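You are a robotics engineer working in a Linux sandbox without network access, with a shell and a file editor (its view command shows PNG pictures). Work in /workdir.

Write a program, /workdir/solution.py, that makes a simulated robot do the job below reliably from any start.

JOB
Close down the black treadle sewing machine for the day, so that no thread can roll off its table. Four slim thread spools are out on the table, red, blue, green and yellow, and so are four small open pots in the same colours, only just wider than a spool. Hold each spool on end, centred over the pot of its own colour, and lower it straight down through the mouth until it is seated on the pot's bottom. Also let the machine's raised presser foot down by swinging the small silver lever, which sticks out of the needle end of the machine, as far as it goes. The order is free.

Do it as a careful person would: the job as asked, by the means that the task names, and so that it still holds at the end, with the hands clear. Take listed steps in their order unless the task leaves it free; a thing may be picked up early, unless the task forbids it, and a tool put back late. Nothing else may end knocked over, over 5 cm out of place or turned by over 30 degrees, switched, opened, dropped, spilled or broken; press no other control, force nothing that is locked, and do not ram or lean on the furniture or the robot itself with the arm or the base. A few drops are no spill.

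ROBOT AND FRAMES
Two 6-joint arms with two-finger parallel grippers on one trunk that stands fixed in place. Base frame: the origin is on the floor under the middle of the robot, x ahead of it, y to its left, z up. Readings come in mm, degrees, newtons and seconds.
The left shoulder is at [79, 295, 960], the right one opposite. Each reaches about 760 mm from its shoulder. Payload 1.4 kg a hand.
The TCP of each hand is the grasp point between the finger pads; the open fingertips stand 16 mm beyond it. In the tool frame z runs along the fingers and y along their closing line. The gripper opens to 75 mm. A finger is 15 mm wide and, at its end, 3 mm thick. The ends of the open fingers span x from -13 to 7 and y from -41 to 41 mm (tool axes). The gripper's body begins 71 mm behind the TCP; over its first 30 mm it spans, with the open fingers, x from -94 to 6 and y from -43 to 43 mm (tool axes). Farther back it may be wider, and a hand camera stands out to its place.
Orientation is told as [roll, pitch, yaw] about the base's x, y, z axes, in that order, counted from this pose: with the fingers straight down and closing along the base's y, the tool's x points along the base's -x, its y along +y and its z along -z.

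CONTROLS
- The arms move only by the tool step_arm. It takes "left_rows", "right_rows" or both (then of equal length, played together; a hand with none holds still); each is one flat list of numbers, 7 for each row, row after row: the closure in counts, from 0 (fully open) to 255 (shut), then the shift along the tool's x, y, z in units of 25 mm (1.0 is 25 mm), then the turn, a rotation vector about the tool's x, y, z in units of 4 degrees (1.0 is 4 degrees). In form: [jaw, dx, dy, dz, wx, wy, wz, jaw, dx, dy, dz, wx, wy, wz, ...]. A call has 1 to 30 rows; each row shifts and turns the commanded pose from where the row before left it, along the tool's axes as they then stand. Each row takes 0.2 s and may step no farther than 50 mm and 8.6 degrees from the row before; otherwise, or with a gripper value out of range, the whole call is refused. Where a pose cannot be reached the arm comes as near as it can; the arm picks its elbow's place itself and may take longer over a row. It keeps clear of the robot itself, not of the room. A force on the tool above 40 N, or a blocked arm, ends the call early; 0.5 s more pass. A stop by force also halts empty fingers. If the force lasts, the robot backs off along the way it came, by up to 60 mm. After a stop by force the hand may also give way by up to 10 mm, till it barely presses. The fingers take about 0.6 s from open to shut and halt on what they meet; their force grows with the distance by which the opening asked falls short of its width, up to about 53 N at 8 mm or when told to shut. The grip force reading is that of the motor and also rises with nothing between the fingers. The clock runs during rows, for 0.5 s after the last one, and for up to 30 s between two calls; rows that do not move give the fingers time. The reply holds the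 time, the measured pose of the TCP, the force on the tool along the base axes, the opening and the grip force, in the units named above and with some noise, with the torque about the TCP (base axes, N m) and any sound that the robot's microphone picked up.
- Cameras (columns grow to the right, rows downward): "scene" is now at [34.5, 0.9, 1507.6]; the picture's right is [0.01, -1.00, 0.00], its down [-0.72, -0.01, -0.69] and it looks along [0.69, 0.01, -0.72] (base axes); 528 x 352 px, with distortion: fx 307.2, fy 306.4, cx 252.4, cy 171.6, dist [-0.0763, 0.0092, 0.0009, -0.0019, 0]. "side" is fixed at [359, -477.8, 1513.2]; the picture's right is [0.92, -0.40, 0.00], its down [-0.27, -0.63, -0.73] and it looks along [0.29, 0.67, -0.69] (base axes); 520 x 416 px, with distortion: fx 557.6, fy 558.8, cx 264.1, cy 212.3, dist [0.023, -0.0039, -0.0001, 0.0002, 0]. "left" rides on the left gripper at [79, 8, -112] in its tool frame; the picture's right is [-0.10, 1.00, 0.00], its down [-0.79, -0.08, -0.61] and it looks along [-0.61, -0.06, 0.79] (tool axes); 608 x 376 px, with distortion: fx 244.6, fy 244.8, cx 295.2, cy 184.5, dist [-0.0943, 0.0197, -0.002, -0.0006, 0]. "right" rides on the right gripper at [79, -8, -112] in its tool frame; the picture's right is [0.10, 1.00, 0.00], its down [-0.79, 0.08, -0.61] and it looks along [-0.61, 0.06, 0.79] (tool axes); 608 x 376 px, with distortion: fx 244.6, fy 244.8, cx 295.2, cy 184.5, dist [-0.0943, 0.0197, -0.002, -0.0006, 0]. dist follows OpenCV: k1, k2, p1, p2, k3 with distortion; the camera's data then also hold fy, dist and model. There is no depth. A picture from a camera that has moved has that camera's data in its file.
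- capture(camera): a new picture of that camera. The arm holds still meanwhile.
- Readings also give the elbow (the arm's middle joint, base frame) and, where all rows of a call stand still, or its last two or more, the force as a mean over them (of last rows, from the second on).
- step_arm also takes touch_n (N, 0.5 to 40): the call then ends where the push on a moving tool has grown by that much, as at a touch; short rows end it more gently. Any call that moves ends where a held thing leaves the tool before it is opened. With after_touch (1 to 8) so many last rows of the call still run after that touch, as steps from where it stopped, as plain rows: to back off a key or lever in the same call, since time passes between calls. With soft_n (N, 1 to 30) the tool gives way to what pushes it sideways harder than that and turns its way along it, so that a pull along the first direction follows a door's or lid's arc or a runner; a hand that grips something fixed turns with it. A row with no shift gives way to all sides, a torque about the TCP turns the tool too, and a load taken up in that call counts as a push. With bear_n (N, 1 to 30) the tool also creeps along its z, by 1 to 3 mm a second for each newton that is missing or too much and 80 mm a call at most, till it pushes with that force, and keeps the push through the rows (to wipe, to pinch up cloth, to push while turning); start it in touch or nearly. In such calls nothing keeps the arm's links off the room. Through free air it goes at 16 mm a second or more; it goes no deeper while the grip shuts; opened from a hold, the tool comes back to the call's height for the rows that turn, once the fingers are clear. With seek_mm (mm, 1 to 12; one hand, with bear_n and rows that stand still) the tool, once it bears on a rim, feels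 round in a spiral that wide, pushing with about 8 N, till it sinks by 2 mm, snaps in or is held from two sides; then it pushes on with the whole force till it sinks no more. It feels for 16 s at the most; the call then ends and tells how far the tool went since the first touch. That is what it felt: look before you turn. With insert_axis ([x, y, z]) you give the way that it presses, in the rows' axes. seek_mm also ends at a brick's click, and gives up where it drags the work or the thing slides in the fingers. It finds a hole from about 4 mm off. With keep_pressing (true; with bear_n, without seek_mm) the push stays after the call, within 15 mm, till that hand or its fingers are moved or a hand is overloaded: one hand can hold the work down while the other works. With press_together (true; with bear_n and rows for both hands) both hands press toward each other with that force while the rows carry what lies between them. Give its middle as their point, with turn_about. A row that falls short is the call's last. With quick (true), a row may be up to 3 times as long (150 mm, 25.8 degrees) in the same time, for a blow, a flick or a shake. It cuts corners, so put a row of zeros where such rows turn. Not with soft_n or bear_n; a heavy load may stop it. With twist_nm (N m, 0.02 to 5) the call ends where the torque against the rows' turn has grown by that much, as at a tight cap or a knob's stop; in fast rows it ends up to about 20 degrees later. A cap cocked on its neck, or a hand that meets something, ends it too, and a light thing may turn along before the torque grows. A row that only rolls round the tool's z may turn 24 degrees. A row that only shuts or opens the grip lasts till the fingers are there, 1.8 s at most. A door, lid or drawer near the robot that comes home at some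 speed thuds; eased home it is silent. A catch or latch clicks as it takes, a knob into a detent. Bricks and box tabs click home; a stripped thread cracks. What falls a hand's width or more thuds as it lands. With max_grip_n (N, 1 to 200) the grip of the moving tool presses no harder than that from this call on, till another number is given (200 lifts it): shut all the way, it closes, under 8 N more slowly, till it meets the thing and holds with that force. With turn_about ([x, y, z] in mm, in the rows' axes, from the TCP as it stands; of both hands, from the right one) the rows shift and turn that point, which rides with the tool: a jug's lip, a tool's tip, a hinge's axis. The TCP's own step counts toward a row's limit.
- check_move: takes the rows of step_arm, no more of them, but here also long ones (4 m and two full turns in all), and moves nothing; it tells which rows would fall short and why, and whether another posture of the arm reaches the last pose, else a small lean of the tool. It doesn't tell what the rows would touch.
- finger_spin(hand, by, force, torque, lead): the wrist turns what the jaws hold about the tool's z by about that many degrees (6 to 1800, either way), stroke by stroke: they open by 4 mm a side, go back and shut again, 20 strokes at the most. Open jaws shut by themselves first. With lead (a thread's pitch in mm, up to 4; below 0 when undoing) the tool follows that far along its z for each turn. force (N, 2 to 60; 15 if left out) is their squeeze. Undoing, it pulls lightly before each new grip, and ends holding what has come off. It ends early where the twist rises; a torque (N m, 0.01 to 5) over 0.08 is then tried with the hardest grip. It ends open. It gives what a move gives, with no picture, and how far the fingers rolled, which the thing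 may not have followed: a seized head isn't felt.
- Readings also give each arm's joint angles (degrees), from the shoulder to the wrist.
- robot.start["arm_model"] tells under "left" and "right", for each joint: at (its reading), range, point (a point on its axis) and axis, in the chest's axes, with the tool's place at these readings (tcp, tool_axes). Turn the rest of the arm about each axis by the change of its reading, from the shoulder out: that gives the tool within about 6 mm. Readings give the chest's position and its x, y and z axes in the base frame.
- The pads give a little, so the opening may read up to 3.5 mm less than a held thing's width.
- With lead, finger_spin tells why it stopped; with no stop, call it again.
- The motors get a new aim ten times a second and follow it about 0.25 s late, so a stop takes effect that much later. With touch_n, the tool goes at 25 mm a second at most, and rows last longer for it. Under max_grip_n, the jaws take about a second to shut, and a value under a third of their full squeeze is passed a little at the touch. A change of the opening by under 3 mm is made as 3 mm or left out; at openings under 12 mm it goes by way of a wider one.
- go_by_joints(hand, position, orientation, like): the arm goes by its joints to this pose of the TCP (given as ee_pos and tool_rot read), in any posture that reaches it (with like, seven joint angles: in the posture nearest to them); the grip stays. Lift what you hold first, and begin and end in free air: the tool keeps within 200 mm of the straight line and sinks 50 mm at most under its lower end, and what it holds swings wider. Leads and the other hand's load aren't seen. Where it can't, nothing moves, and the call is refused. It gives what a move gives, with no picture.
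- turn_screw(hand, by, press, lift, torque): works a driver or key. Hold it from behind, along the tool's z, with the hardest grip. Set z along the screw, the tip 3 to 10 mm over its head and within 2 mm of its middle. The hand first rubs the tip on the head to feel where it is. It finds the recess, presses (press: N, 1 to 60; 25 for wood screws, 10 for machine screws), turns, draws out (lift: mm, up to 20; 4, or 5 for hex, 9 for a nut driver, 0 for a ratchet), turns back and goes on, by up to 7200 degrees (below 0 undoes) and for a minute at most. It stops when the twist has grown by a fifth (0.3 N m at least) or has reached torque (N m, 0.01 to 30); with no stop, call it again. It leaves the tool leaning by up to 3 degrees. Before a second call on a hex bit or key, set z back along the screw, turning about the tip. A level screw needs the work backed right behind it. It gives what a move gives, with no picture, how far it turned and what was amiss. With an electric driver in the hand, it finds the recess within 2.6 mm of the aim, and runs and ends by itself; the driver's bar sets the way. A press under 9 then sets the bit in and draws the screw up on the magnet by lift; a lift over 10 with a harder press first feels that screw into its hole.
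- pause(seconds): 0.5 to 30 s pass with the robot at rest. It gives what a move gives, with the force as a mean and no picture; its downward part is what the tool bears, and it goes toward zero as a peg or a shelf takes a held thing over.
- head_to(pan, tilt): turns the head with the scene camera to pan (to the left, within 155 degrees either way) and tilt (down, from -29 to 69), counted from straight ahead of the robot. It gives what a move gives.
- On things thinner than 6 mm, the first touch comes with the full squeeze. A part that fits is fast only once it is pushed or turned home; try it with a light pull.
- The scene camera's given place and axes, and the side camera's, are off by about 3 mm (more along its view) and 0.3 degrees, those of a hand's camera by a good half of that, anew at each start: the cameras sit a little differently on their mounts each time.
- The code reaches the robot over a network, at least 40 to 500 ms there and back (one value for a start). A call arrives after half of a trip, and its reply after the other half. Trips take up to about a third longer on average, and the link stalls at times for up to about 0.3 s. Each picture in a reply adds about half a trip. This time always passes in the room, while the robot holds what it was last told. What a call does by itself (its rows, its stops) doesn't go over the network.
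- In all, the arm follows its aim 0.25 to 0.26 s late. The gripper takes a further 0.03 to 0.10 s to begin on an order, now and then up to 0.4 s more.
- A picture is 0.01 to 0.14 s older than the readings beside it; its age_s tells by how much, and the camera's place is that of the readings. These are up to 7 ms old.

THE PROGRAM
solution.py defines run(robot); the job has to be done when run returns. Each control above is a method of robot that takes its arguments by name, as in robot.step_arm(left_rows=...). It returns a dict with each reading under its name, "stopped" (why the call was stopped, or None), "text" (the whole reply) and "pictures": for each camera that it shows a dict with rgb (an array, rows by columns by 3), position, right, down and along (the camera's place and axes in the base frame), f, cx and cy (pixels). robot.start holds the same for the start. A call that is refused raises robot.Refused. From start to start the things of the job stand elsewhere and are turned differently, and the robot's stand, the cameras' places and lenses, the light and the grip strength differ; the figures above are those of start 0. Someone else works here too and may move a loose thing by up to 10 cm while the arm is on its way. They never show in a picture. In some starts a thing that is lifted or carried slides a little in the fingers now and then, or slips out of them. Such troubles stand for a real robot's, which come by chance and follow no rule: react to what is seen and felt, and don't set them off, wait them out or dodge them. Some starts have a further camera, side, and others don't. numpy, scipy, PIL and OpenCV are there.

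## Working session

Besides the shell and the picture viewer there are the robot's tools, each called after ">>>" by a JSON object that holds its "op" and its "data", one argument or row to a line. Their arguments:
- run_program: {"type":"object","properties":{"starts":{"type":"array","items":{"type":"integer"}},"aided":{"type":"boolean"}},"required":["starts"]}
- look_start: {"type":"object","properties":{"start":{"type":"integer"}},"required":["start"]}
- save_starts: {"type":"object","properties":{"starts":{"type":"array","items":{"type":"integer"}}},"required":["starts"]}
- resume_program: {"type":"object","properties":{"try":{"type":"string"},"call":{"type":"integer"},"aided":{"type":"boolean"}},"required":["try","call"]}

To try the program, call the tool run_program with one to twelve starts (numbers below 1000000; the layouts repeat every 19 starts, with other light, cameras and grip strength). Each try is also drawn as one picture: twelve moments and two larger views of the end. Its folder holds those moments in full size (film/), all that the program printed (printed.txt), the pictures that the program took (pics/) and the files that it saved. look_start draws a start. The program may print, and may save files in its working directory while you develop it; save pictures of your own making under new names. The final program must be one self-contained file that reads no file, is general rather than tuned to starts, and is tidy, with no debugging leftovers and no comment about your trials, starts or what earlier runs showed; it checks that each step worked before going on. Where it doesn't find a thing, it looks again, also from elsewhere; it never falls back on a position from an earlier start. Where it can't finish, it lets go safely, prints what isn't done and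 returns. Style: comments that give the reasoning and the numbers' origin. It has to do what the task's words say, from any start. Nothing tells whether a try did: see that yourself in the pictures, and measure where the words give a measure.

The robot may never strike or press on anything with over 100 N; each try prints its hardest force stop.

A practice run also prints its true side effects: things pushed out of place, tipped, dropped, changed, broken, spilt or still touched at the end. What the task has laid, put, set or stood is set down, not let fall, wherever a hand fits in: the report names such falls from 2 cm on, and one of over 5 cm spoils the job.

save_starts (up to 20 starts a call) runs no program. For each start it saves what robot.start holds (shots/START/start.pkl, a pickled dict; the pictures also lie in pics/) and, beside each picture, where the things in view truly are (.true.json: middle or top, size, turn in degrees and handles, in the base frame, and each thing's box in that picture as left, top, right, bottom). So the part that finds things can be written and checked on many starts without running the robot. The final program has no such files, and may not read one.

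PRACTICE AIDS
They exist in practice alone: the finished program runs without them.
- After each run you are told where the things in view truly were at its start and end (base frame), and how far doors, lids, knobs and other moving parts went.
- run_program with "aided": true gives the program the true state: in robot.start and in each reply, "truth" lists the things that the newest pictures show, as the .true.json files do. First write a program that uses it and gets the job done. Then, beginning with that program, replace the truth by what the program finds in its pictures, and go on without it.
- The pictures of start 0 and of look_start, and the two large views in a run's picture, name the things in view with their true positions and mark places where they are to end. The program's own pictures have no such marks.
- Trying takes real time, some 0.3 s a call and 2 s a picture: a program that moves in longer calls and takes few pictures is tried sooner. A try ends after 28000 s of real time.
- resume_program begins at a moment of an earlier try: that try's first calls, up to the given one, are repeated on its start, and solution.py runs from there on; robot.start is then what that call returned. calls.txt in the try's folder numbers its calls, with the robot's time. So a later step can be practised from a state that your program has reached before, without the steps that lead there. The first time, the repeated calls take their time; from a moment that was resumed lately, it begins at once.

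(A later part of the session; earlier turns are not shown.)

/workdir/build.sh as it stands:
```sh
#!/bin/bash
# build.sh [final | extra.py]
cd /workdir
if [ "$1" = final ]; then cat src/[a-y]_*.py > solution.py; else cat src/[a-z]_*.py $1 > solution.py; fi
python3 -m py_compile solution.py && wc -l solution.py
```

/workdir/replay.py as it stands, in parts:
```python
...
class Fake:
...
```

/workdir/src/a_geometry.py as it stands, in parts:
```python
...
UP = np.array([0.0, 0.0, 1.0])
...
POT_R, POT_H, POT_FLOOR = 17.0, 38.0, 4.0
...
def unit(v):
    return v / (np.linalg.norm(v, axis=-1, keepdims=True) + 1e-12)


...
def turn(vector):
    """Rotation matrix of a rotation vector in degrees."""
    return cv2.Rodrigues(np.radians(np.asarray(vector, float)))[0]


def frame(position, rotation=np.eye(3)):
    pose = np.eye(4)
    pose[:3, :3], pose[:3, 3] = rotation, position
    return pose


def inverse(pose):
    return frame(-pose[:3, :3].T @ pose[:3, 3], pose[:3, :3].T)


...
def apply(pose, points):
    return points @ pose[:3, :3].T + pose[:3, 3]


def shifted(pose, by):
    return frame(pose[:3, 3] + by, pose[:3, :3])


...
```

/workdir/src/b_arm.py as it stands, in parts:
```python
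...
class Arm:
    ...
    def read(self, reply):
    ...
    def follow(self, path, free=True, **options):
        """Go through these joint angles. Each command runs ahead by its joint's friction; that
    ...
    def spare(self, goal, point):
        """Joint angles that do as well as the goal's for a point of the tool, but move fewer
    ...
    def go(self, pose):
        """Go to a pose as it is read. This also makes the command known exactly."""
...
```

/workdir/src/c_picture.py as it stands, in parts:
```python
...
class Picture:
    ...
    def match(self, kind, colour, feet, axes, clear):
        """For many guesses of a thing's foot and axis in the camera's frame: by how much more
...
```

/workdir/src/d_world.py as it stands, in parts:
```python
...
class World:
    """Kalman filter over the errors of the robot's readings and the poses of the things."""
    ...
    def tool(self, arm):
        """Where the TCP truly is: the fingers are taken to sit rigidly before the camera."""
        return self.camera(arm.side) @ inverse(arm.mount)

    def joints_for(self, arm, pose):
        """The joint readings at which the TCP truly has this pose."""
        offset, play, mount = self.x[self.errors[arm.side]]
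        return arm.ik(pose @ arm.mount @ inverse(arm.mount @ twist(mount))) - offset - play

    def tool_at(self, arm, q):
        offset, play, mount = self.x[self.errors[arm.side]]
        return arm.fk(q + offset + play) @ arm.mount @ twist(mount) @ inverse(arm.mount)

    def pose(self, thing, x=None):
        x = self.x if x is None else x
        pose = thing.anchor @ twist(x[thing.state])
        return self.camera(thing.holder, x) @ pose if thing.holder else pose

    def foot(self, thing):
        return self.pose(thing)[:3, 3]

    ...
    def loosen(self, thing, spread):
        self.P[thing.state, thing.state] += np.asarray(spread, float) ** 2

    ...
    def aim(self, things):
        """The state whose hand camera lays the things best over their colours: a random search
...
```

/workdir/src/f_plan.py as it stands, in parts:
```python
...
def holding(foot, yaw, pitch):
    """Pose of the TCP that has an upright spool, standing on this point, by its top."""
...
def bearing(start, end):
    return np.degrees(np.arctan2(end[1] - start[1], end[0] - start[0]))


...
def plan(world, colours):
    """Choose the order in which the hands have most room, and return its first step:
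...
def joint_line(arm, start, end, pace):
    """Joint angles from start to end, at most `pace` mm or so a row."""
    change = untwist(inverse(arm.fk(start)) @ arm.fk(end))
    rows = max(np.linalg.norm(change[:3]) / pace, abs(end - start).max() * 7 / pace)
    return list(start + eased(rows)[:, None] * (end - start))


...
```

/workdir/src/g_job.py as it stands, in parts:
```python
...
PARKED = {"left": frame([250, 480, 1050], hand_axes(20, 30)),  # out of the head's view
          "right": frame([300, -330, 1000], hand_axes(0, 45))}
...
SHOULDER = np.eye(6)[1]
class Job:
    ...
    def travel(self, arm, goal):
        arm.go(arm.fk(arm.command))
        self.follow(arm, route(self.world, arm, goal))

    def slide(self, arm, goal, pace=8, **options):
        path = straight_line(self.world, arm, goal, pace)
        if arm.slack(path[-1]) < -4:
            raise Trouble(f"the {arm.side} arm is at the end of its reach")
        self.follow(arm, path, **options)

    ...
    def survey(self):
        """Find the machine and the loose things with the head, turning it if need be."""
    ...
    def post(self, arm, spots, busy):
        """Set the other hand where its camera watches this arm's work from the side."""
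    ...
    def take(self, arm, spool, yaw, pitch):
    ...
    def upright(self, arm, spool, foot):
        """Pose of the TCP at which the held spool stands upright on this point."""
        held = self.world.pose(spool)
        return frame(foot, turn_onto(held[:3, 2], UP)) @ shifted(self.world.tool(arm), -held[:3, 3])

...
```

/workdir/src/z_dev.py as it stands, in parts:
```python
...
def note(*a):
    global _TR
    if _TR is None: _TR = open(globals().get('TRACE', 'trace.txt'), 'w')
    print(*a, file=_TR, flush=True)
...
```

```bash
cd /workdir; cat > tv2.sh <<'EOF'
#!/bin/bash
# very compact trace: tv2.sh RUN from_call to_call
f=$(ls -d runs/$1*)/trace.txt; [ "$1" = r ] && f=replay.txt
awk -v a=$2 -v b=$3 '{ if ($1 ~ /^[0-9]+$/) n=$1; if (n>=a && n<=b) print }' $f | sed -E 's/ [0-9.]+s$//; s/dcam \[[^]]*\]//; s/ +/ /g; s/\[ /[/g; s/ \]/]/g; s/ F \[[^]]*\] w [0-9.]+ [0-9.]+//; s/ sd \[[^]]*\]//; s/ M[?!]?[0-9]+\/[0-9]+//' | sed -E "$4" | cut -c1-200
EOF
chmod +x tv2.sh; grep -n "==" runs/013_start0/trace.txt | head -12; ./tv2.sh 013_start0 25 135 's/ (bs|bp|ys|yp)[?!]?[0-9]+\/[0-9]+//g'
```

```text
3:== survey
11:== take left green spool -21.6 35
30:== put left green spool green pot 35
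36:== enter left green spool green pot
85:== take right red spool 48.7 35
103:== put right red spool red pot 35
109:== enter right red spool red pot
204:== put right red spool red pot 35
210:== enter right red spool red pot
321:== put right red spool red pot 35
327:== enter right red spool red pot
383:== take left blue spool -21.6 30
25 step L 18 t49 [599.3, 76.4, 875.8] 
26 LOOK left gs101/106 gp120/140 | rel [30.4 73. 59.5] tilt [-0.7 -0.4] inhand [-2.3 0. -0.2]
27 LOOK right rs17/21 gs33/36 rp52/52 gp82/86 | rel [30.3 73. 59.1] tilt [-0.7 -0.3] inhand [-2. 0. -0.1]
== put left green spool green pot 35
28 go_b L 0 t51 [599.4, 76.6, 876.0] 
29 step L 14 t54 [570.0, 4.7, 878.5] 
30 LOOK left gs103/106 gp111/140 | rel [0.9 1.1 61.6] tilt [-0.4 0.2] inhand [-1.9 -0. -0.2]
31 LOOK right rs17/21 gs42/45 rp52/52 gp83/86 | rel [0.9 1.1 61.4] tilt [-0.6 0.3] inhand [-1.7 -0. -0.2]
32 step L 10 t58 [569.9, 4.9, 865.2] 
== enter left green spool green pot
33 step L 8 t60 [571.8, 3.3, 862.7] 
34 LOOK left gs79/84 gp94/118 | rel [1.3 -1.7 45.9] tilt [0.1 0.8] inhand [-1.5 -0. -0.1]
35 LOOK right rs17/20 gs33/37 rp52/52 gp76/76 | rel [1.3 -1.6 45.8] tilt [0.5 0.6] inhand [-1.7 -0. 0.2]
36 step L 11 t64 [570.1, 3.4, 853.4] 
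37 LOOK left gs61/70 gp95/113 | rel [-1. -0.6 36.5] tilt [1.2 0.1] inhand [-1.7 -0. 0.2]
38 LOOK right rs17/20 gs27/28 rp52/52 gp61/62 | rel [-1.1 -0.5 36.5] tilt [1.9 -0.3] inhand [-2.1 -0. 0.7]
39 step L 9 t68 [570.0, 3.3, 858.2] 
40 LOOK left gs69/77 gp87/114 | rel [-0.8 -0.8 40.3] tilt [1.6 -0.1] inhand [-2. -0. 0.6]
41 LOOK right rs18/20 gs29/30 rp52/52 gp71/72 | rel [-1.1 -0.6 40.3] tilt [1.9 -0.3] inhand [-2.3 -0. 0.8]
42 step L 8 t71 [572.4, 3.3, 865.2] 
43 LOOK left gs77/85 gp93/120 | rel [2. -1.3 46.7] tilt [0.7 0.] inhand [-1.5 -0. 1.5]
44 LOOK right rs17/20 gs37/39 rp52/52 gp79/79 | rel [1.9 -1.2 46.9] tilt [0.7 0.] inhand [-1.5 -0. 1.3]
45 step L 12 t75 [570.6, 3.1, 855.6] 
46 LOOK left gs58/69 gp101/113 | rel [-0.5 -0.3 36.9] tilt [1.3 -0.3] inhand [-0.9 -0. 1.8]
47 LOOK right rs18/19 gs28/29 rp52/52 gp61/62 | rel [-0.6 -0.2 36.9] tilt [1.9 -0.7] inhand [-1.4 -0.1 2.3]
48 step L 9 t78 [570.6, 2.8, 862.2] 
49 LOOK left gs70/79 gp88/115 | rel [-0.6 -0.4 42.3] tilt [1.4 -0.4] inhand [-1.1 -0. 2.4]
50 LOOK right rs18/21 gs35/36 rp52/52 gp74/74 | rel [-0.6 -0.3 42.4] tilt [1.2 -0.3] inhand [-0.9 -0. 2.2]
51 step L 7 t82 [572.7, 1.5, 866.6] 
52 LOOK left gs77/86 gp95/119 | rel [2.2 -1.6 46.8] tilt [0.4 -0.1] inhand [-0.8 -0. 2.2]
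53 LOOK right rs20/21 gs40/42 rp52/52 gp79/79 | rel [2.1 -1.5 47.1] tilt [0.4 -0.1] inhand [-0.8 -0. 2.]
54 step L 12 t86 [571.4, 2.4, 856.0] 
55 LOOK left gs59/70 gp94/113 | rel [-0.6 -0.2 36.5] tilt [1.4 -0.6] inhand [-0.7 -0. 2.1]
56 LOOK right rs19/21 gs28/29 rp52/52 gp52/52 | rel [-0.8 0. 36.6] tilt [1.8 -0.9] inhand [-1. -0.1 2.3]
57 step L 9 t89 [572.1, 1.6, 861.9] 
58 LOOK left gs70/79 gp91/114 | rel [0.2 -0.6 42.1] tilt [1.2 -0.6] inhand [-0.8 -0. 2.3]
59 LOOK right rs19/21 gs34/35 rp52/52 gp73/73 | rel [0.2 -0.6 42.2] tilt [1.1 -0.5] inhand [-0.8 -0. 2.2]
60 step L 7 t92 [574.0, 0.9, 866.4] 
61 LOOK left gs78/86 gp94/120 | rel [2.9 -1.6 46.9] tilt [0.4 -0.3] inhand [-0.8 -0. 2.1]
62 LOOK right rs20/21 gs35/41 rp52/52 gp79/79 | rel [2.8 -1.5 47.1] tilt [0.2 -0.2] inhand [-0.6 -0. 1.8]
63 step L 12 t96 [571.2, 3.5, 845.7] 
64 LOOK left gs44/53 gp81/94 | rel [-0.7 1. 27.] tilt [1.7 -1.] inhand [-0.5 -0. 1.8]
65 LOOK right rs19/20 gs19/21 rp52/52 gp49/49 | rel [-0.5 0.9 26.8] tilt [2.1 -1.2] inhand [-0.8 -0. 2.1]
66 step L 10 t100 [568.8, 3.8, 836.7] 
67 LOOK left gs37/44 gp89/94 | rel [0.2 0.1 17.5] tilt [0.2 0.] inhand [-0.6 -0.1 2.2]
68 LOOK right rs21/21 gs10/11 rp52/52 gp38/38 | rel [0.2 0. 17.5] tilt [0.2 0.] inhand [-0.6 -0.1 2.2]
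69 step L 13 t104 [571.1, 2.9, 822.3] 
70 LOOK left gs21/27 gp89/95 | rel [1.9 -0.6 3.] tilt [-0.5 0.2] inhand [-0.7 -0.1 2.3]
71 LOOK right rs21/21 rp52/52 gp33/36 | rel [1.6 -0.5 3.2] tilt [-0.6 0.3] inhand [-0.6 -0.1 2.2]
72 step L 3 t106 [569.8, 3.4, 820.5] 
73 step L 14 t110 [569.5, 4.0, 862.3] 
74 LOOK left gs21/22 gp74/94 
75 LOOK right rs19/21 gs13/13 rp52/52 gp34/34 
 est rs[459.3 154.4 760.] bs[511.2 122. 760.] gs[572.9 5.3 763.4] ys[658.1 -117.1 760.] rp[437.3 107.5 760.] bp[487. 56.8 760.] gp[572.4 5. 760.] yp[731.6 -60.3 760.] M [715.7 218.9 760.] jar [784. -1
76 go_b L 0 t114 [569.3, 3.7, 862.5] 
77 step L 30 t120 [407.3, 200.6, 961.3] 
78 step L 20 t125 [292.7, 245.8, 909.4] 
79 LOOK left rs58/60 gs?5/7 rp88/88 MOVED ['yp'] 
== take right red spool 48.7 35
80 step R 3 t127 [416.2, -138.1, 907.4] 
81 go_b R 0 t128 [416.1, -137.8, 907.4] 
82 step R 28 t134 [407.3, 93.5, 921.0] 
83 LOOK right rs56/63 gs15/15 rp92/98 gp37/44 
84 go_b R 0 t136 [407.4, 93.4, 920.9] 
85 step R 15 t139 [448.6, 142.2, 876.2] 
86 LOOK right rs80/87 rp35/37 gp?0/11 
87 LOOK left rs57/62 gs?5/7 rp88/88 
88 step R 12 t143 [455.0, 148.4, 848.1] 
89 LOOK right rs81/86 rp54/62 
90 step R 12 t147 [456.8, 149.0, 818.3] 
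91 LOOK right rs75/75 rp60/96 
92 LOOK left rs41/41 rp88/88 
93 step R 7 {'max_grip_n': 22} t151 [456.5, 149.1, 818.1] 
94 step R 18 t156 [456.8, 148.4, 881.3] 
95 LOOK right rs103/106 rp17/23 | rel [23.1 47.4 63.9] tilt [1.1 -1.8] inhand [-1.4 -2.1 0.2]
96 LOOK left rs42/44 gs?4/6 rp87/88 gp?5/5 | rel [23.3 47.6 62.9] tilt [2. -0.6] inhand [-2.3 -2. 1.7]
== put right red spool red pot 35
97 go_b R 0 t157 [456.1, 149.1, 881.6] 
98 step R 30 t164 [430.3, 101.4, 880.4] 
99 LOOK right rs104/107 gs22/22 rp132/140 gp58/62 | rel [0.1 -0.4 62.8] tilt [-0.3 -0.] inhand [-2.4 -2. 1.6]
100 LOOK left rs44/46 rp88/88 | rel [0.1 -0.4 62.6] tilt [-0.6 -0.3] inhand [-2. -2. 1.5]
101 step R 10 t168 [428.9, 101.8, 860.4] 
== enter right red spool red pot
102 step R 8 t170 [433.3, 103.2, 864.3] 
103 step R 8 t172 [432.4, 103.9, 863.8] 
104 LOOK right rs85/86 gs24/24 rp112/118 gp88/91 | rel [1.8 1.4 45.3] tilt [-0.1 0.1] inhand [-1.9 -2. 1.6]
105 LOOK left rs32/34 rp77/78 | rel [1.8 1.4 45.6] tilt [-0.4 -0.2] inhand [-1.7 -2. 1.2]
106 step R 11 t176 [431.9, 103.9, 854.6] 
107 LOOK right rs72/72 gs23/25 rp108/114 gp89/91 | rel [1. 0.3 36.4] tilt [0.1 0.5] inhand [-1.6 -2. 1.3]
108 LOOK left rs26/26 rp67/67 | rel [0.9 0.3 36.4] tilt [0. 0.3] inhand [-1.5 -2. 1.2]
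109 step R 9 t180 [432.1, 105.4, 863.7] 
110 LOOK right rs86/86 gs25/26 rp114/118 gp86/90 | rel [2.2 1.6 45.] tilt [-0.5 -0.1] inhand [-1.6 -2. 1.2]
111 LOOK left rs31/34 rp77/77 | rel [2.2 1.5 45.1] tilt [-0.5 -0.1] inhand [-1.6 -2. 1.2]
112 LOOK right rs86/86 gs25/26 rp113/118 gp89/90 | rel [2.2 1.5 45.] tilt [-0.5 -0.1] inhand [-1.6 -2. 1.3]
113 LOOK left rs31/34 rp77/77 | rel [2.2 1.5 45.1] tilt [-0.5 -0.1] inhand [-1.6 -2. 1.2]
114 step R 11 t185 [431.1, 104.4, 854.6] 
115 LOOK right rs70/70 gs21/23 rp107/113 gp88/90 | rel [0.7 -0.3 36.3] tilt [0.2 0.7] inhand [-1.6 -2.1 1.3]
116 LOOK left rs25/25 rp66/66 | rel [0.7 -0.2 36.1] tilt [0.5 1.] inhand [-2. -2.1 1.7]
117 step R 9 t188 [432.6, 105.3, 861.8] 
118 LOOK right rs81/83 gs26/27 rp110/116 gp85/90 | rel [2.2 1.4 43.] tilt [-0. 0.5] inhand [-2.1 -2. 1.8]
119 LOOK left rs28/32 rp76/76 | rel [2.2 1.4 43.2] tilt [-0.5 -0.1] inhand [-1.6 -2.1 1.3]
120 step R 7 t191 [431.5, 104.8, 862.6] 
121 LOOK right rs82/83 gs25/25 rp111/116 gp84/91 | rel [1.1 0.7 43.8] tilt [-0.2 -0.] inhand [-1.7 -2. 1.4]
122 LOOK left rs29/32 rp77/77 | rel [1.1 0.7 44.] tilt [-0.5 -0.4] inhand [-1.4 -2.1 1.]
123 step R 11 t195 [430.7, 104.0, 854.6] 
124 LOOK right rs69/69 gs24/25 rp107/113 gp86/90 | rel [-0.2 -0.9 36.3] tilt [-0.1 0.1] inhand [-1.4 -2.1 1.1]
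125 LOOK left rs26/27 rp67/67 | rel [-0.2 -0.9 36.4] tilt [-0.4 -0.2] inhand [-1.2 -2.1 0.8]
126 step R 9 t198 [431.9, 105.1, 861.8] 
127 LOOK right rs80/81 gs25/25 rp112/115 gp88/91 | rel [0.9 0.3 43.2] tilt [-0.8 -0.6] inhand [-1.3 -2.1 0.9]
128 LOOK left rs28/32 rp76/76 | rel [0.9 0.3 43.3] tilt [-1. -0.8] inhand [-1.2 -2.1 0.6]
129 step R 6 t201 [431.5, 106.1, 864.9] 
130 step R 7 t204 [431.7, 105.7, 864.6] 
131 step R 6 t205 [431.7, 105.7, 864.5] 
132 step R 6 t207 [431.7, 105.7, 864.5] 
133 LOOK right rs84/85 gs22/23 rp112/118 gp88/91 | rel [1.3 0.9 46.2] tilt [-1.3 -0.8] inhand [-1.2 -2.1 0.6]
134 LOOK left rs35/37 rp79/79 | rel [1.3 0.9 46.5] tilt [-1.3 -0.8] inhand [-1.4 -2.1 0.5]
135 step R 6 t210 [430.9, 105.2, 863.8] 
```

```bash
cd /workdir; cat > t12.py <<'EOF'
import replay,re,sys,glob,numpy as np
np.set_printoptions(precision=1,suppress=True,linewidth=200)
for run in sys.argv[1:]:
    F=replay.Fake(run); print(run)
    L=open(glob.glob(f'runs/{run}*/trace.txt')[0]).read().split('\n')
    rec=[]; name=''
    for l in L:
        if l.startswith('== enter'): name=l[9:22]
        m=re.match(r'(\d+) LOOK (\w+).*rel \[(.*?)\].*tilt \[(.*?)\] inhand \[(.*?)\]',l)
        if m:
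            n=int(m[1]); rel,tilt,inh=(np.array(m[k].split(),float) for k in (3,4,5))
            T=F.log[n][2].get('truth') or []
            sp=[t for t in T if t['name']=='thread spool' and t['centre'][2]>790]; po=[t for t in T if t['name']=='bead pot']
            if sp and po and rel[2]<50:
                s=max(sp,key=lambda t:t['centre'][2]); p=min(po,key=lambda t:np.hypot(*(np.array(t['centre'])-s['centre'])[:2]))
                d=np.array(s['centre'],float)-p['centre']; d[2]-=9; d[:2]-=28*np.radians(tilt)
                if np.hypot(*d[:2])<12: rec.append((n,name,rel,d,tilt,p['centre']))
    rec=[r for k,r in enumerate(rec) if k+1==len(rec) or rec[k+1][0]!=r[0]+1]
    for nm in dict.fromkeys(r[1] for r in rec):
        R=[r for r in rec if r[1]==nm]; e=np.array([r[2]-r[3] for r in R]); print(' ',nm,'n',len(R),'est-true mean',e.mean(0),'sd',e.std(0))
        print('     blocked true',' '.join('(%.1f,%.1f)'%tuple(r[3][:2]) for r in R if 35<r[3][2]<38.6))
        print('     in      true',' '.join('(%.1f,%.1f|%.0f)'%tuple(r[3]) for r in R if r[3][2]<=35))
print(s,p)
EOF
python3 t12.py 013_start0 013_start4 013_start10
```

```text
013_start0
  left green sp n 13 est-true mean [ 0.8 -0.5 -0.9] sd [0.6 0.4 0.5]
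     blocked true (-2.9,0.1) (-1.9,0.3) (-1.9,0.4)
     in      true (-0.0,0.6|27) (-0.1,0.0|18) (1.3,0.9|4)
  right red spo n 63 est-true mean [ 0.6  0.5 -0.8] sd [0.5 0.4 0.7]
     blocked true (0.0,-0.1) (-0.2,-0.5) (-1.8,-1.9) (-2.0,-1.2) (-1.1,-0.1) (0.1,1.1) (0.6,1.4) (1.0,0.8) (0.4,-0.2) (0.0,0.6) (-0.1,1.3) (0.4,1.0) (0.8,2.5) (1.1,0.6) (2.1,2.1) (1.4,1.1)
     in      true (-1.8,-1.1|34) (0.2,0.3|18) (0.2,0.3|4)
  left blue spo n 10 est-true mean [ 0.2 -0.4 -0.1] sd [1.  0.9 0.3]
     blocked true (-0.8,0.1)
     in      true (0.9,0.3|32) (-0.1,0.1|16) (0.3,0.8|4)
  right yellow  n 9 est-true mean [ 0.4  0.3 -2.3] sd [0.7 0.7 2.1]
     blocked true (-2.1,-0.8) (-4.0,-3.2)
     in      true 
013_start4
  left red spoo n 4 est-true mean [-0.7  0.4 -0.8] sd [0.7 0.5 0.4]
     blocked true 
     in      true (0.1,-0.6|31) (0.2,-1.0|20) (1.1,0.0|4)
  right blue sp n 10 est-true mean [ 0.3 -0.3 -0.4] sd [0.4 0.6 0.3]
     blocked true (0.9,-1.4) (-0.1,1.0)
     in      true (-0.4,-0.2|33) (-0.2,-0.1|16) (0.3,1.1|4)
  right green s n 21 est-true mean [ 0.3 -0.1 -0.3] sd [0.4 0.3 0.5]
     blocked true (-1.0,0.5) (-0.4,-0.2)
     in      true (0.4,-0.3|35) (-0.1,0.1|17) (0.2,1.0|4)
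  right yellow  n 45 est-true mean [ 2.4  0.4 -1.2] sd [0.7 0.5 0.6]
     blocked true (-0.3,-0.1) (-3.9,-0.3) (-1.4,-0.2) (-1.2,-0.1) (-3.2,-0.1) (-3.0,-0.1) (-1.0,0.9) (-3.0,0.6) (-3.3,0.5)
     in      true (-1.8,0.0|33) (-1.0,-1.1|15) (-0.6,0.1|5)
013_start10
  right yellow  n 27 est-true mean [ 0.9 -0.2 -1.3] sd [0.6 0.3 0.4]
     blocked true (-1.1,-0.2) (-1.0,-0.3) (-2.0,-0.1) (-2.9,-0.3) (-0.7,-0.3)
     in      true (-0.0,0.8|32) (0.1,-0.1|20) (0.2,0.1|4)
  right green s n 4 est-true mean [ 0.7 -0.1 -1.6] sd [0.4 0.6 0.1]
     blocked true 
     in      true (-1.6,-0.0|32) (0.0,-0.1|17) (1.1,0.0|5)
  left blue spo n 4 est-true mean [-0.2  0.2  0.1] sd [0.6 0.7 0.4]
     blocked true 
     in      true (-0.6,-0.5|32) (-0.1,0.0|16) (1.4,-1.2|4)
  left red spoo n 64 est-true mean [-0.4 -0.5 -0.5] sd [0.4 0.4 0.4]
     blocked true (0.0,0.2) (-0.8,1.9) (0.3,0.0) (-0.7,1.1) (0.4,1.2) (0.4,1.5) (1.7,0.6) (-0.5,0.4) (0.9,1.7) (1.7,0.6) (0.0,0.5) (1.0,0.7) (-0.0,0.2) (-1.1,1.4) (-0.0,0.2) (0.0,0.2) (-0.3,0.1)
     in      true (0.9,-0.7|30) (1.0,-0.0|17) (0.3,-1.2|4)
{'name': 'thread spool', 'centre': [512.0, 47.0, 792.0], 'size': [25.0, 24.0, 56.0], 'yaw': 80.0, 'tilt': 1, 'foot_top_z': [764.0, 821.0]} {'name': 'bead pot', 'centre': [512.0, 48.0, 779.0], 'size': [34.0, 34.0, 38.0], 'yaw': 115.0, 'tilt': 0, 'foot_top_z': [760.0, 798.0]}
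```

```bash
cd /workdir; for r in 4 10; do sed -n '/== lower_foot/,/TROUBLE/p' runs/013_start$r/trace.txt | sed -E 's/ [0-9.]+s$//; s/ +/ /g' | cut -c1-200; done; ./tv2.sh 013_start0 478 530 's/ (bs|bp|rs|rp|gs|gp)[?!]?[0-9]+\/[0-9]+//g' | head -70
```

```text
== lower_foot
485 go_b R 0 t838 [677.8, -176.2, 869.2] F [-3.3, -0.7, -0.1] w 43.7 0.0 
486 step R 30 t845 [397.3, -313.9, 1028.9] F [2.2, 0.2, 0.0] w 43.7 0.0 
487 step R 15 t849 [305.6, -320.7, 1007.1] F [-0.6, 1.0, 1.4] w 43.7 0.1 
488 step L 3 t850 [480.5, 4.4, 908.0] F [0.38, -0.41, 0.06] w 28.9 0.0 
489 go_b L 0 t852 [480.5, 4.4, 908.0] F [0.5, 0.1, 0.0] w 28.9 0.0 
490 step L 21 t857 [644.6, 98.3, 879.5] F [2.9, -0.9, 0.7] w 28.9 0.1 
491 LOOK left M60/61 dcam [-0.2 -1.3 -2. 0.6 -0.3 -0.1]
492 step L 15 t861 [681.9, 88.1, 853.7] F [7.6, -2.0, -1.7] w 28.9 0.1 
493 LOOK left M56/57 dcam [ 1.2 -1.3 -0.9 0.2 0.1 0.2]
494 step L 10 t865 [698.7, 80.8, 842.4] F [4.3, -1.6, -1.1] w 28.9 0.0 
495 LOOK left M57/57 dcam [ 0.9 -0.9 -0.5 0.1 0. 0.1]
496 step L 7 {'max_grip_n': 35} t868 [698.4, 80.1, 842.0] F [0.34, 0.36, -0.24] w 12.7 33.2 
497 step L 6 t870 [692.4, 72.3, 861.0] F [8.0, 0.8, -3.9] w 12.0 29.2 
 pull 5 angle 30.0 off [1.6 0.3 0.1] lag [ 0.9 -2.1 -1.2 -4.1 -1.1 1.1] [33.1]
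498 step L 6 t872 [689.3, 71.8, 882.6] F [10.5, -1.7, -2.1] w 10.9 27.1 
 pull 5.0 angle 11.0 off [ 0.6 2.4 -0.2] lag [ 0.4 -2.2 -1.2 -5.8 0.3 1.1] [15.3]
499 step L 6 t874 [690.4, 76.1, 899.1] F [-0.4, 0.4, -2.8] w 10.4 29.0 heard: click
 pull 5.0 angle -4.0 off [-0.2 5. -1.2] lag [ 0. -2.1 -1.2 -6.8 1.4 1.4] [1.0]
500 step L 6 t876 [690.9, 76.9, 900.2] F [3.9, 0.2, -2.3] w 10.1 26.9 
 pull 5.0 angle -5.0 off [ 0. 5.6 -1.2] lag [-0. -2.1 -1.5 -6.4 1.5 1.6] [-0.0]
501 step L 6 t879 [689.1, 78.1, 896.8] F [-4.6, 1.3, -0.1] w 9.4 24.3 stopped in row 6 (left hand): the arm was blocked (hand on something outside); the commanded pose is now the measured one
TROUBLE in lower_foot the left arm was stopped: stopped in row 6 (left hand): the arm was blocked (hand on something outside); the commanded pose is now the measured one
== lower_foot
527 go_b R 0 t766 [298.7, -86.6, 877.2] F [0.6, 1.5, 0.4] w 43.7 0.1 
528 step R 29 t773 [306.2, -332.7, 1002.0] F [-0.9, -0.1, -1.9] w 43.7 0.1 
529 step L 3 t774 [515.2, 41.4, 864.8] F [-2.6, 1.52, -1.04] w 28.9 0.1 
530 go_b L 0 t775 [515.1, 41.2, 865.0] F [-1.4, 1.1, -1.4] w 28.9 0.1 
531 step L 30 t782 [635.8, -28.0, 909.0] F [-0.4, 1.4, 1.2] w 28.9 0.0 
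532 step L 6 t784 [638.2, -26.4, 878.2] F [-1.8, 1.0, 0.9] w 28.9 0.1 
533 LOOK left M25/25 dcam [-1.9 1.4 1.6 -0.4 -0.3 -0.6]
534 step L 15 t788 [677.2, -40.6, 853.6] F [-8.4, 4.4, -0.5] w 28.9 0.1 
535 LOOK left M46/48 dcam [-1. -0.8 -1.4 0.3 -0.2 -0.1]
536 step L 6 t790 [679.4, -39.5, 856.8] F [-6.7, 4.5, 0.4] w 28.9 0.0 
537 LOOK left M31/31 dcam [-0.5 0. 0. -0. 0. -0.1]
538 step L 10 t793 [697.8, -45.9, 849.2] F [4.7, -1.8, 0.7] w 28.9 0.1 
539 LOOK left M29/29 dcam [-0.2 0.3 0.3 -0.1 -0. -0. ]
540 step L 7 {'max_grip_n': 35} t796 [697.5, -46.5, 849.3] F [5.72, -3.44, 0.19] w 17.6 30.9 
541 step L 6 t798 [691.1, -49.5, 861.0] F [7.1, -3.7, -6.5] w 17.6 32.9 
 pull 5 angle 37.5 off [ 0.8 -3.2 0.6] lag [ 0.3 -4.1 0.8 -4.5 -0.3 0.7] [40.9]
542 step L 6 t800 [687.2, -47.8, 871.5] F [0.8, -0.5, -5.7] w 17.6 33.2 
 pull 5.0 angle 28.0 off [ 0.6 -1.7 0.4] lag [ 0.2 -3.8 -0.9 -4.4 -0. -0.1] [31.2]
543 step L 6 t802 [685.5, -46.6, 874.9] F [-0.8, 0.5, -1.2] w 17.6 32.6 stopped in row 6 (left hand): the arm was blocked (hand on something outside); the commanded pose is now the measured one
TROUBLE in lower_foot the left arm was stopped: stopped in row 6 (left hand): the arm was blocked (hand on something outside); the commanded pose is now the measured one
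478 LOOK right ys75/84 yp84/94 | rel [2. -1. 35.3] tilt [-0. 0.4] inhand [-2. -2.1 2.3]
479 LOOK left ys12/12 yp42/42 MOVED ['yp'] | rel [-4.3 -1.2 35.3] tilt [-0.1 0.4] inhand [-2. -2.1 2.2]
480 step R 9 t722 [731.4, -67.6, 868.7] 
481 LOOK right ys85/109 yp78/88 | rel [0.5 -0.6 51.8] tilt [-2.1 -0.] inhand [-1.5 -2.1 1.4]
482 LOOK left ys13/16 yp76/77 | rel [-0.1 -0.7 52.3] tilt [-2. 0.] inhand [-1.7 -2.1 1.4]
483 step R 14 t726 [722.4, -69.6, 857.1] 
484 step R 7 t729 [723.7, -70.8, 855.3] 
485 step R 7 t731 [724.1, -70.5, 861.4] 
486 step R 9 t733 [725.8, -69.0, 858.1] 
487 LOOK right ys79/87 yp83/99 | rel [-9.3 -2.7 39.5] tilt [0.9 0.4] inhand [-1.7 -2. 1.8]
488 LOOK left ys17/18 yp55/56 | rel [-10.1 -2.9 39.7] tilt [0.7 0.4] inhand [-1.5 -2.1 1.5]
489 step R 8 t736 [726.1, -69.8, 857.6] 
490 step R 8 t739 [727.8, -69.0, 866.5] 
491 step R 8 t741 [728.9, -69.6, 868.6] 
492 step R 8 t743 [727.1, -70.0, 856.4] 
493 LOOK right ys75/83 yp91/108 | rel [-10.5 -3.4 38.2] tilt [1.3 0.3] inhand [-1.8 -2. 1.9]
494 LOOK left ys14/18 yp52/57 | rel [-10.5 -3.4 38.2] tilt [1.5 0.3] inhand [-1.9 -2. 2.2]
495 step R 12 t747 [729.9, -70.1, 863.3] 
496 step R 9 t750 [729.3, -69.5, 862.7] 
497 step R 10 t753 [730.5, -70.3, 863.8] 
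498 step R 8 t755 [730.3, -69.4, 863.9] 
499 LOOK right ys85/102 yp75/92 | rel [-5.2 -1.5 47.3] tilt [0.3 -0.9] inhand [-2.9 -2. 1.9]
500 LOOK left ys12/12 yp69/70 MOVED ['yp'] | rel [-9. -2.4 47.4] tilt [0.4 -0.8] inhand [-3.1 -2. 2.]
501 step R 8 t758 [730.0, -69.2, 859.6] 
502 step R 8 t761 [729.5, -69.6, 859.5] 
503 step R 9 t763 [730.5, -68.9, 860.0] 
504 step R 7 t765 [730.1, -69.1, 854.0] 
505 LOOK right ys74/80 yp78/101 | rel [-11. -4.1 36.9] tilt [0.8 0.7] inhand [-2.9 -2. 2.3]
506 LOOK left ys14/14 yp52/53 | rel [-11.6 -4.2 37.2] tilt [0.8 0.8] inhand [-2.9 -2. 2.2]
507 step R 8 t768 [732.7, -68.8, 866.6] 
508 step R 7 t771 [731.6, -69.0, 860.6] 
509 step R 7 t773 [731.6, -68.8, 859.4] 
510 step R 6 t775 [732.4, -69.0, 865.7] 
511 LOOK right ys80/107 yp78/102 | rel [-7.8 -4.1 47.] tilt [-0.7 0.1] inhand [-1.9 -2. 2.4]
512 LOOK left ys13/13 yp59/69 | rel [-8.5 -4.2 47.3] tilt [-0.6 0.2] inhand [-2. -2. 2.3]
513 step R 7 t778 [731.1, -68.7, 870.9] 
514 step R 8 t780 [728.9, -68.1, 860.0] 
515 step R 8 t782 [729.7, -69.0, 858.1] 
516 step R 7 t784 [729.1, -68.4, 857.6] 
517 LOOK right ys75/81 yp90/116 | rel [-13.3 -5.2 39.2] tilt [0.9 0.7] inhand [-1.7 -2. 3.1]
518 LOOK left ys13/13 yp57/61 | rel [-13.6 -5.3 39.5] tilt [0.9 0.8] inhand [-1.7 -2. 3.]
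519 step R 10 t788 [730.7, -68.1, 858.0] 
520 step R 7 t790 [731.0, -68.1, 859.3] 
521 step R 7 t792 [733.0, -66.6, 869.8] 
522 step R 8 t795 [732.0, -68.8, 863.8] 
523 LOOK right ys82/94 yp75/92 | rel [-9.8 -5.1 45.4] tilt [0.1 0.6] inhand [-2.2 -2. 3.1]
524 LOOK left ys14/14 yp69/69 MOVED ['yp'] | rel [-13.8 -5.8 45.6] tilt [0.2 0.6] inhand [-2.4 -2. 3.1]
TROUBLE in enter the yellow pot has been moved
TROUBLE in put the yellow pot has been moved
 est rs[442.4 116.1 763.8] bs[485.3 55.8 763.7] gs[572.6 2.9 763.4] ys[736.5 -66.8 805.6] rp[442. 115.9 760.] bp[485.3 54.7 760.] gp[571.1 3.2 760.] yp[750.3 -60.9 760.] M [717.9 215.9 760.] jar [784.
== recover
525 step L 3 t797 [514.3, 86.6, 908.0] 
TROUBLE in recover holding
Traceback (most recent call last):
 File "solution.py", line 1393, in store_next
 return self.put(arm, spool, pot, pitch)
 ~~~~~~~~^^^^^^^^^^^^^^^^^^^^^^^^
 File "solution.py", line 1552, in g
 try: return f(self, *a, **k)
 ~^^^^^^^^^^^^^^^
 File "solution.py", line 1368, in put
 self.enter(arm, spool, pot, watch)
 ~~~~~~~~~~^^^^^^^^^^^^^^^^^^^^^^^^
 File "solution.py", line 1552, in g
 try: return f(self, *a, **k)
 ~^^^^^^^^^^^^^^^
 File "solution.py", line 1335, in enter
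 watch()
 ~~~~~^^
 File "solution.py", line 1356, in watch
```

```bash
cd /workdir
cat > x.py <<'EOF'
def EXPERIMENT(job):
    self=job; world=job.world
    for side, arm in job.arms.items(): arm.go(PARKED[side])
    job.survey()
    rng=np.random.default_rng(int(world.foot(world.machine)[0]*10))
    for colour in [['green','blue','red'],['blue','red','green'],['red','green','blue']][rng.integers(3)]:
        try: _, arm, pitch, take_yaw, put_yaw = plan(world,[colour]); break
        except Trouble: pass
    spool,pot=world.spools[colour],world.pots[colour]
    spots=[world.foot(spool),world.foot(pot)]
    job.post(arm,spots,[holding(spots[0],take_yaw,pitch),holding(spots[1],put_yaw,pitch)])
    job.take(arm,spool,take_yaw,pitch)
    above=job.upright(arm,spool,world.foot(pot)+(POT_H+24)*UP)
    spin=frame(world.foot(pot),turn([0,0,put_yaw-bearing([0,0],above[:3,2])]))
    job.travel(arm,spin@shifted(above,-world.foot(pot)))
    watch=lambda names=None: job.watch([],names)
    watch()
    def swing():
        move=world.tool_at(arm,arm.q+SHOULDER)@inverse(world.tool(arm))
        return apply(move,world.foot(spool))-world.foot(spool)
    out=-unit(swing()*[1,1,0]); side=np.cross(UP,out); B=np.array([out,side,UP])
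    height=lambda: world.foot(spool)[2]-world.foot(pot)[2]-POT_H
    def state(): return B@(world.foot(spool)-world.foot(pot)-POT_H*UP), np.degrees(B[:2]@world.pose(spool)[:3,2])
    def true():
        T=job.robot.truth; f=lambda n,th: min((t for t in T if t['name']==n),key=lambda t:np.linalg.norm((t['centre']-world.foot(th))[:2]),default=None)
        s,p=f('thread spool',spool),f('bead pot',pot)
        if not s or not p: return '-'
        return '%s tilt %s/%s'%(B@(np.array(s['centre'])-28*world.pose(spool)[:3,2]-p['centre']-19*UP),s.get('tilt'),p.get('tilt'))
    for k in range(14):
        lean=[4,7,4,7,0][k%5]
        off=rng.uniform(-1.3,1.3,2)*(1 if lean else 0.3)+[-1.2*(lean>0),0]
        def on_arc(h): return world.foot(pot)+POT_H*UP+off@B[:2]+(h+1)*swing()/swing()[2]
        def goal(foot): return frame(foot,turn(side*(lean-1)))@shifted(job.upright(arm,spool,foot),-foot)
        miss=lambda: np.linalg.norm((world.foot(spool)-on_arc(height()))[:2])
        job.slide(arm,goal(on_arc(7)),pace=6)
        for _ in range(3):
            watch()
            if miss()<1.2 and 2<height()<11: break
            for _ in range(2):
                q=arm.spare(world.joints_for(arm,goal(on_arc(7))),apply(inverse(world.tool(arm)),world.foot(spool)))
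                job.follow(arm,joint_line(arm,arm.q,q,5))
                if miss()<1.0 and 2<height()<11: break
        cross=B[:2]@(world.foot(spool)-on_arc(height()))+off; p0=world.foot(pot); l0=state()[1]
        job.follow(arm,joint_line(arm,arm.q,arm.q+SHOULDER*(-8-height())/swing()[2],4),free=False)
        world.loosen(pot,0.7*World.STANDING); watch()
        msg='TRIAL lean %d %s cross %s -> %s true %s'%(lean,l0,cross,state()[0],true())
        if height()>-4.5:
            job.slide(arm,shifted(world.tool(arm),2*out-5*UP),pace=3,free=False)
            world.loosen(pot,1.0*World.STANDING); watch()
            msg+=' | push -> %s true %s'%(state()[0],true())
        note(msg,'IN' if height()<-4.5 else 'blocked','pot',B[:2]@(world.foot(pot)-p0))
        job.slide(arm,shifted(world.tool(arm),(8-height())*UP),pace=6)
        world.loosen(pot,1.0*World.STANDING)
    print('pitch',pitch)
EOF
./build.sh x.py
```

```text
1627 solution.py
```

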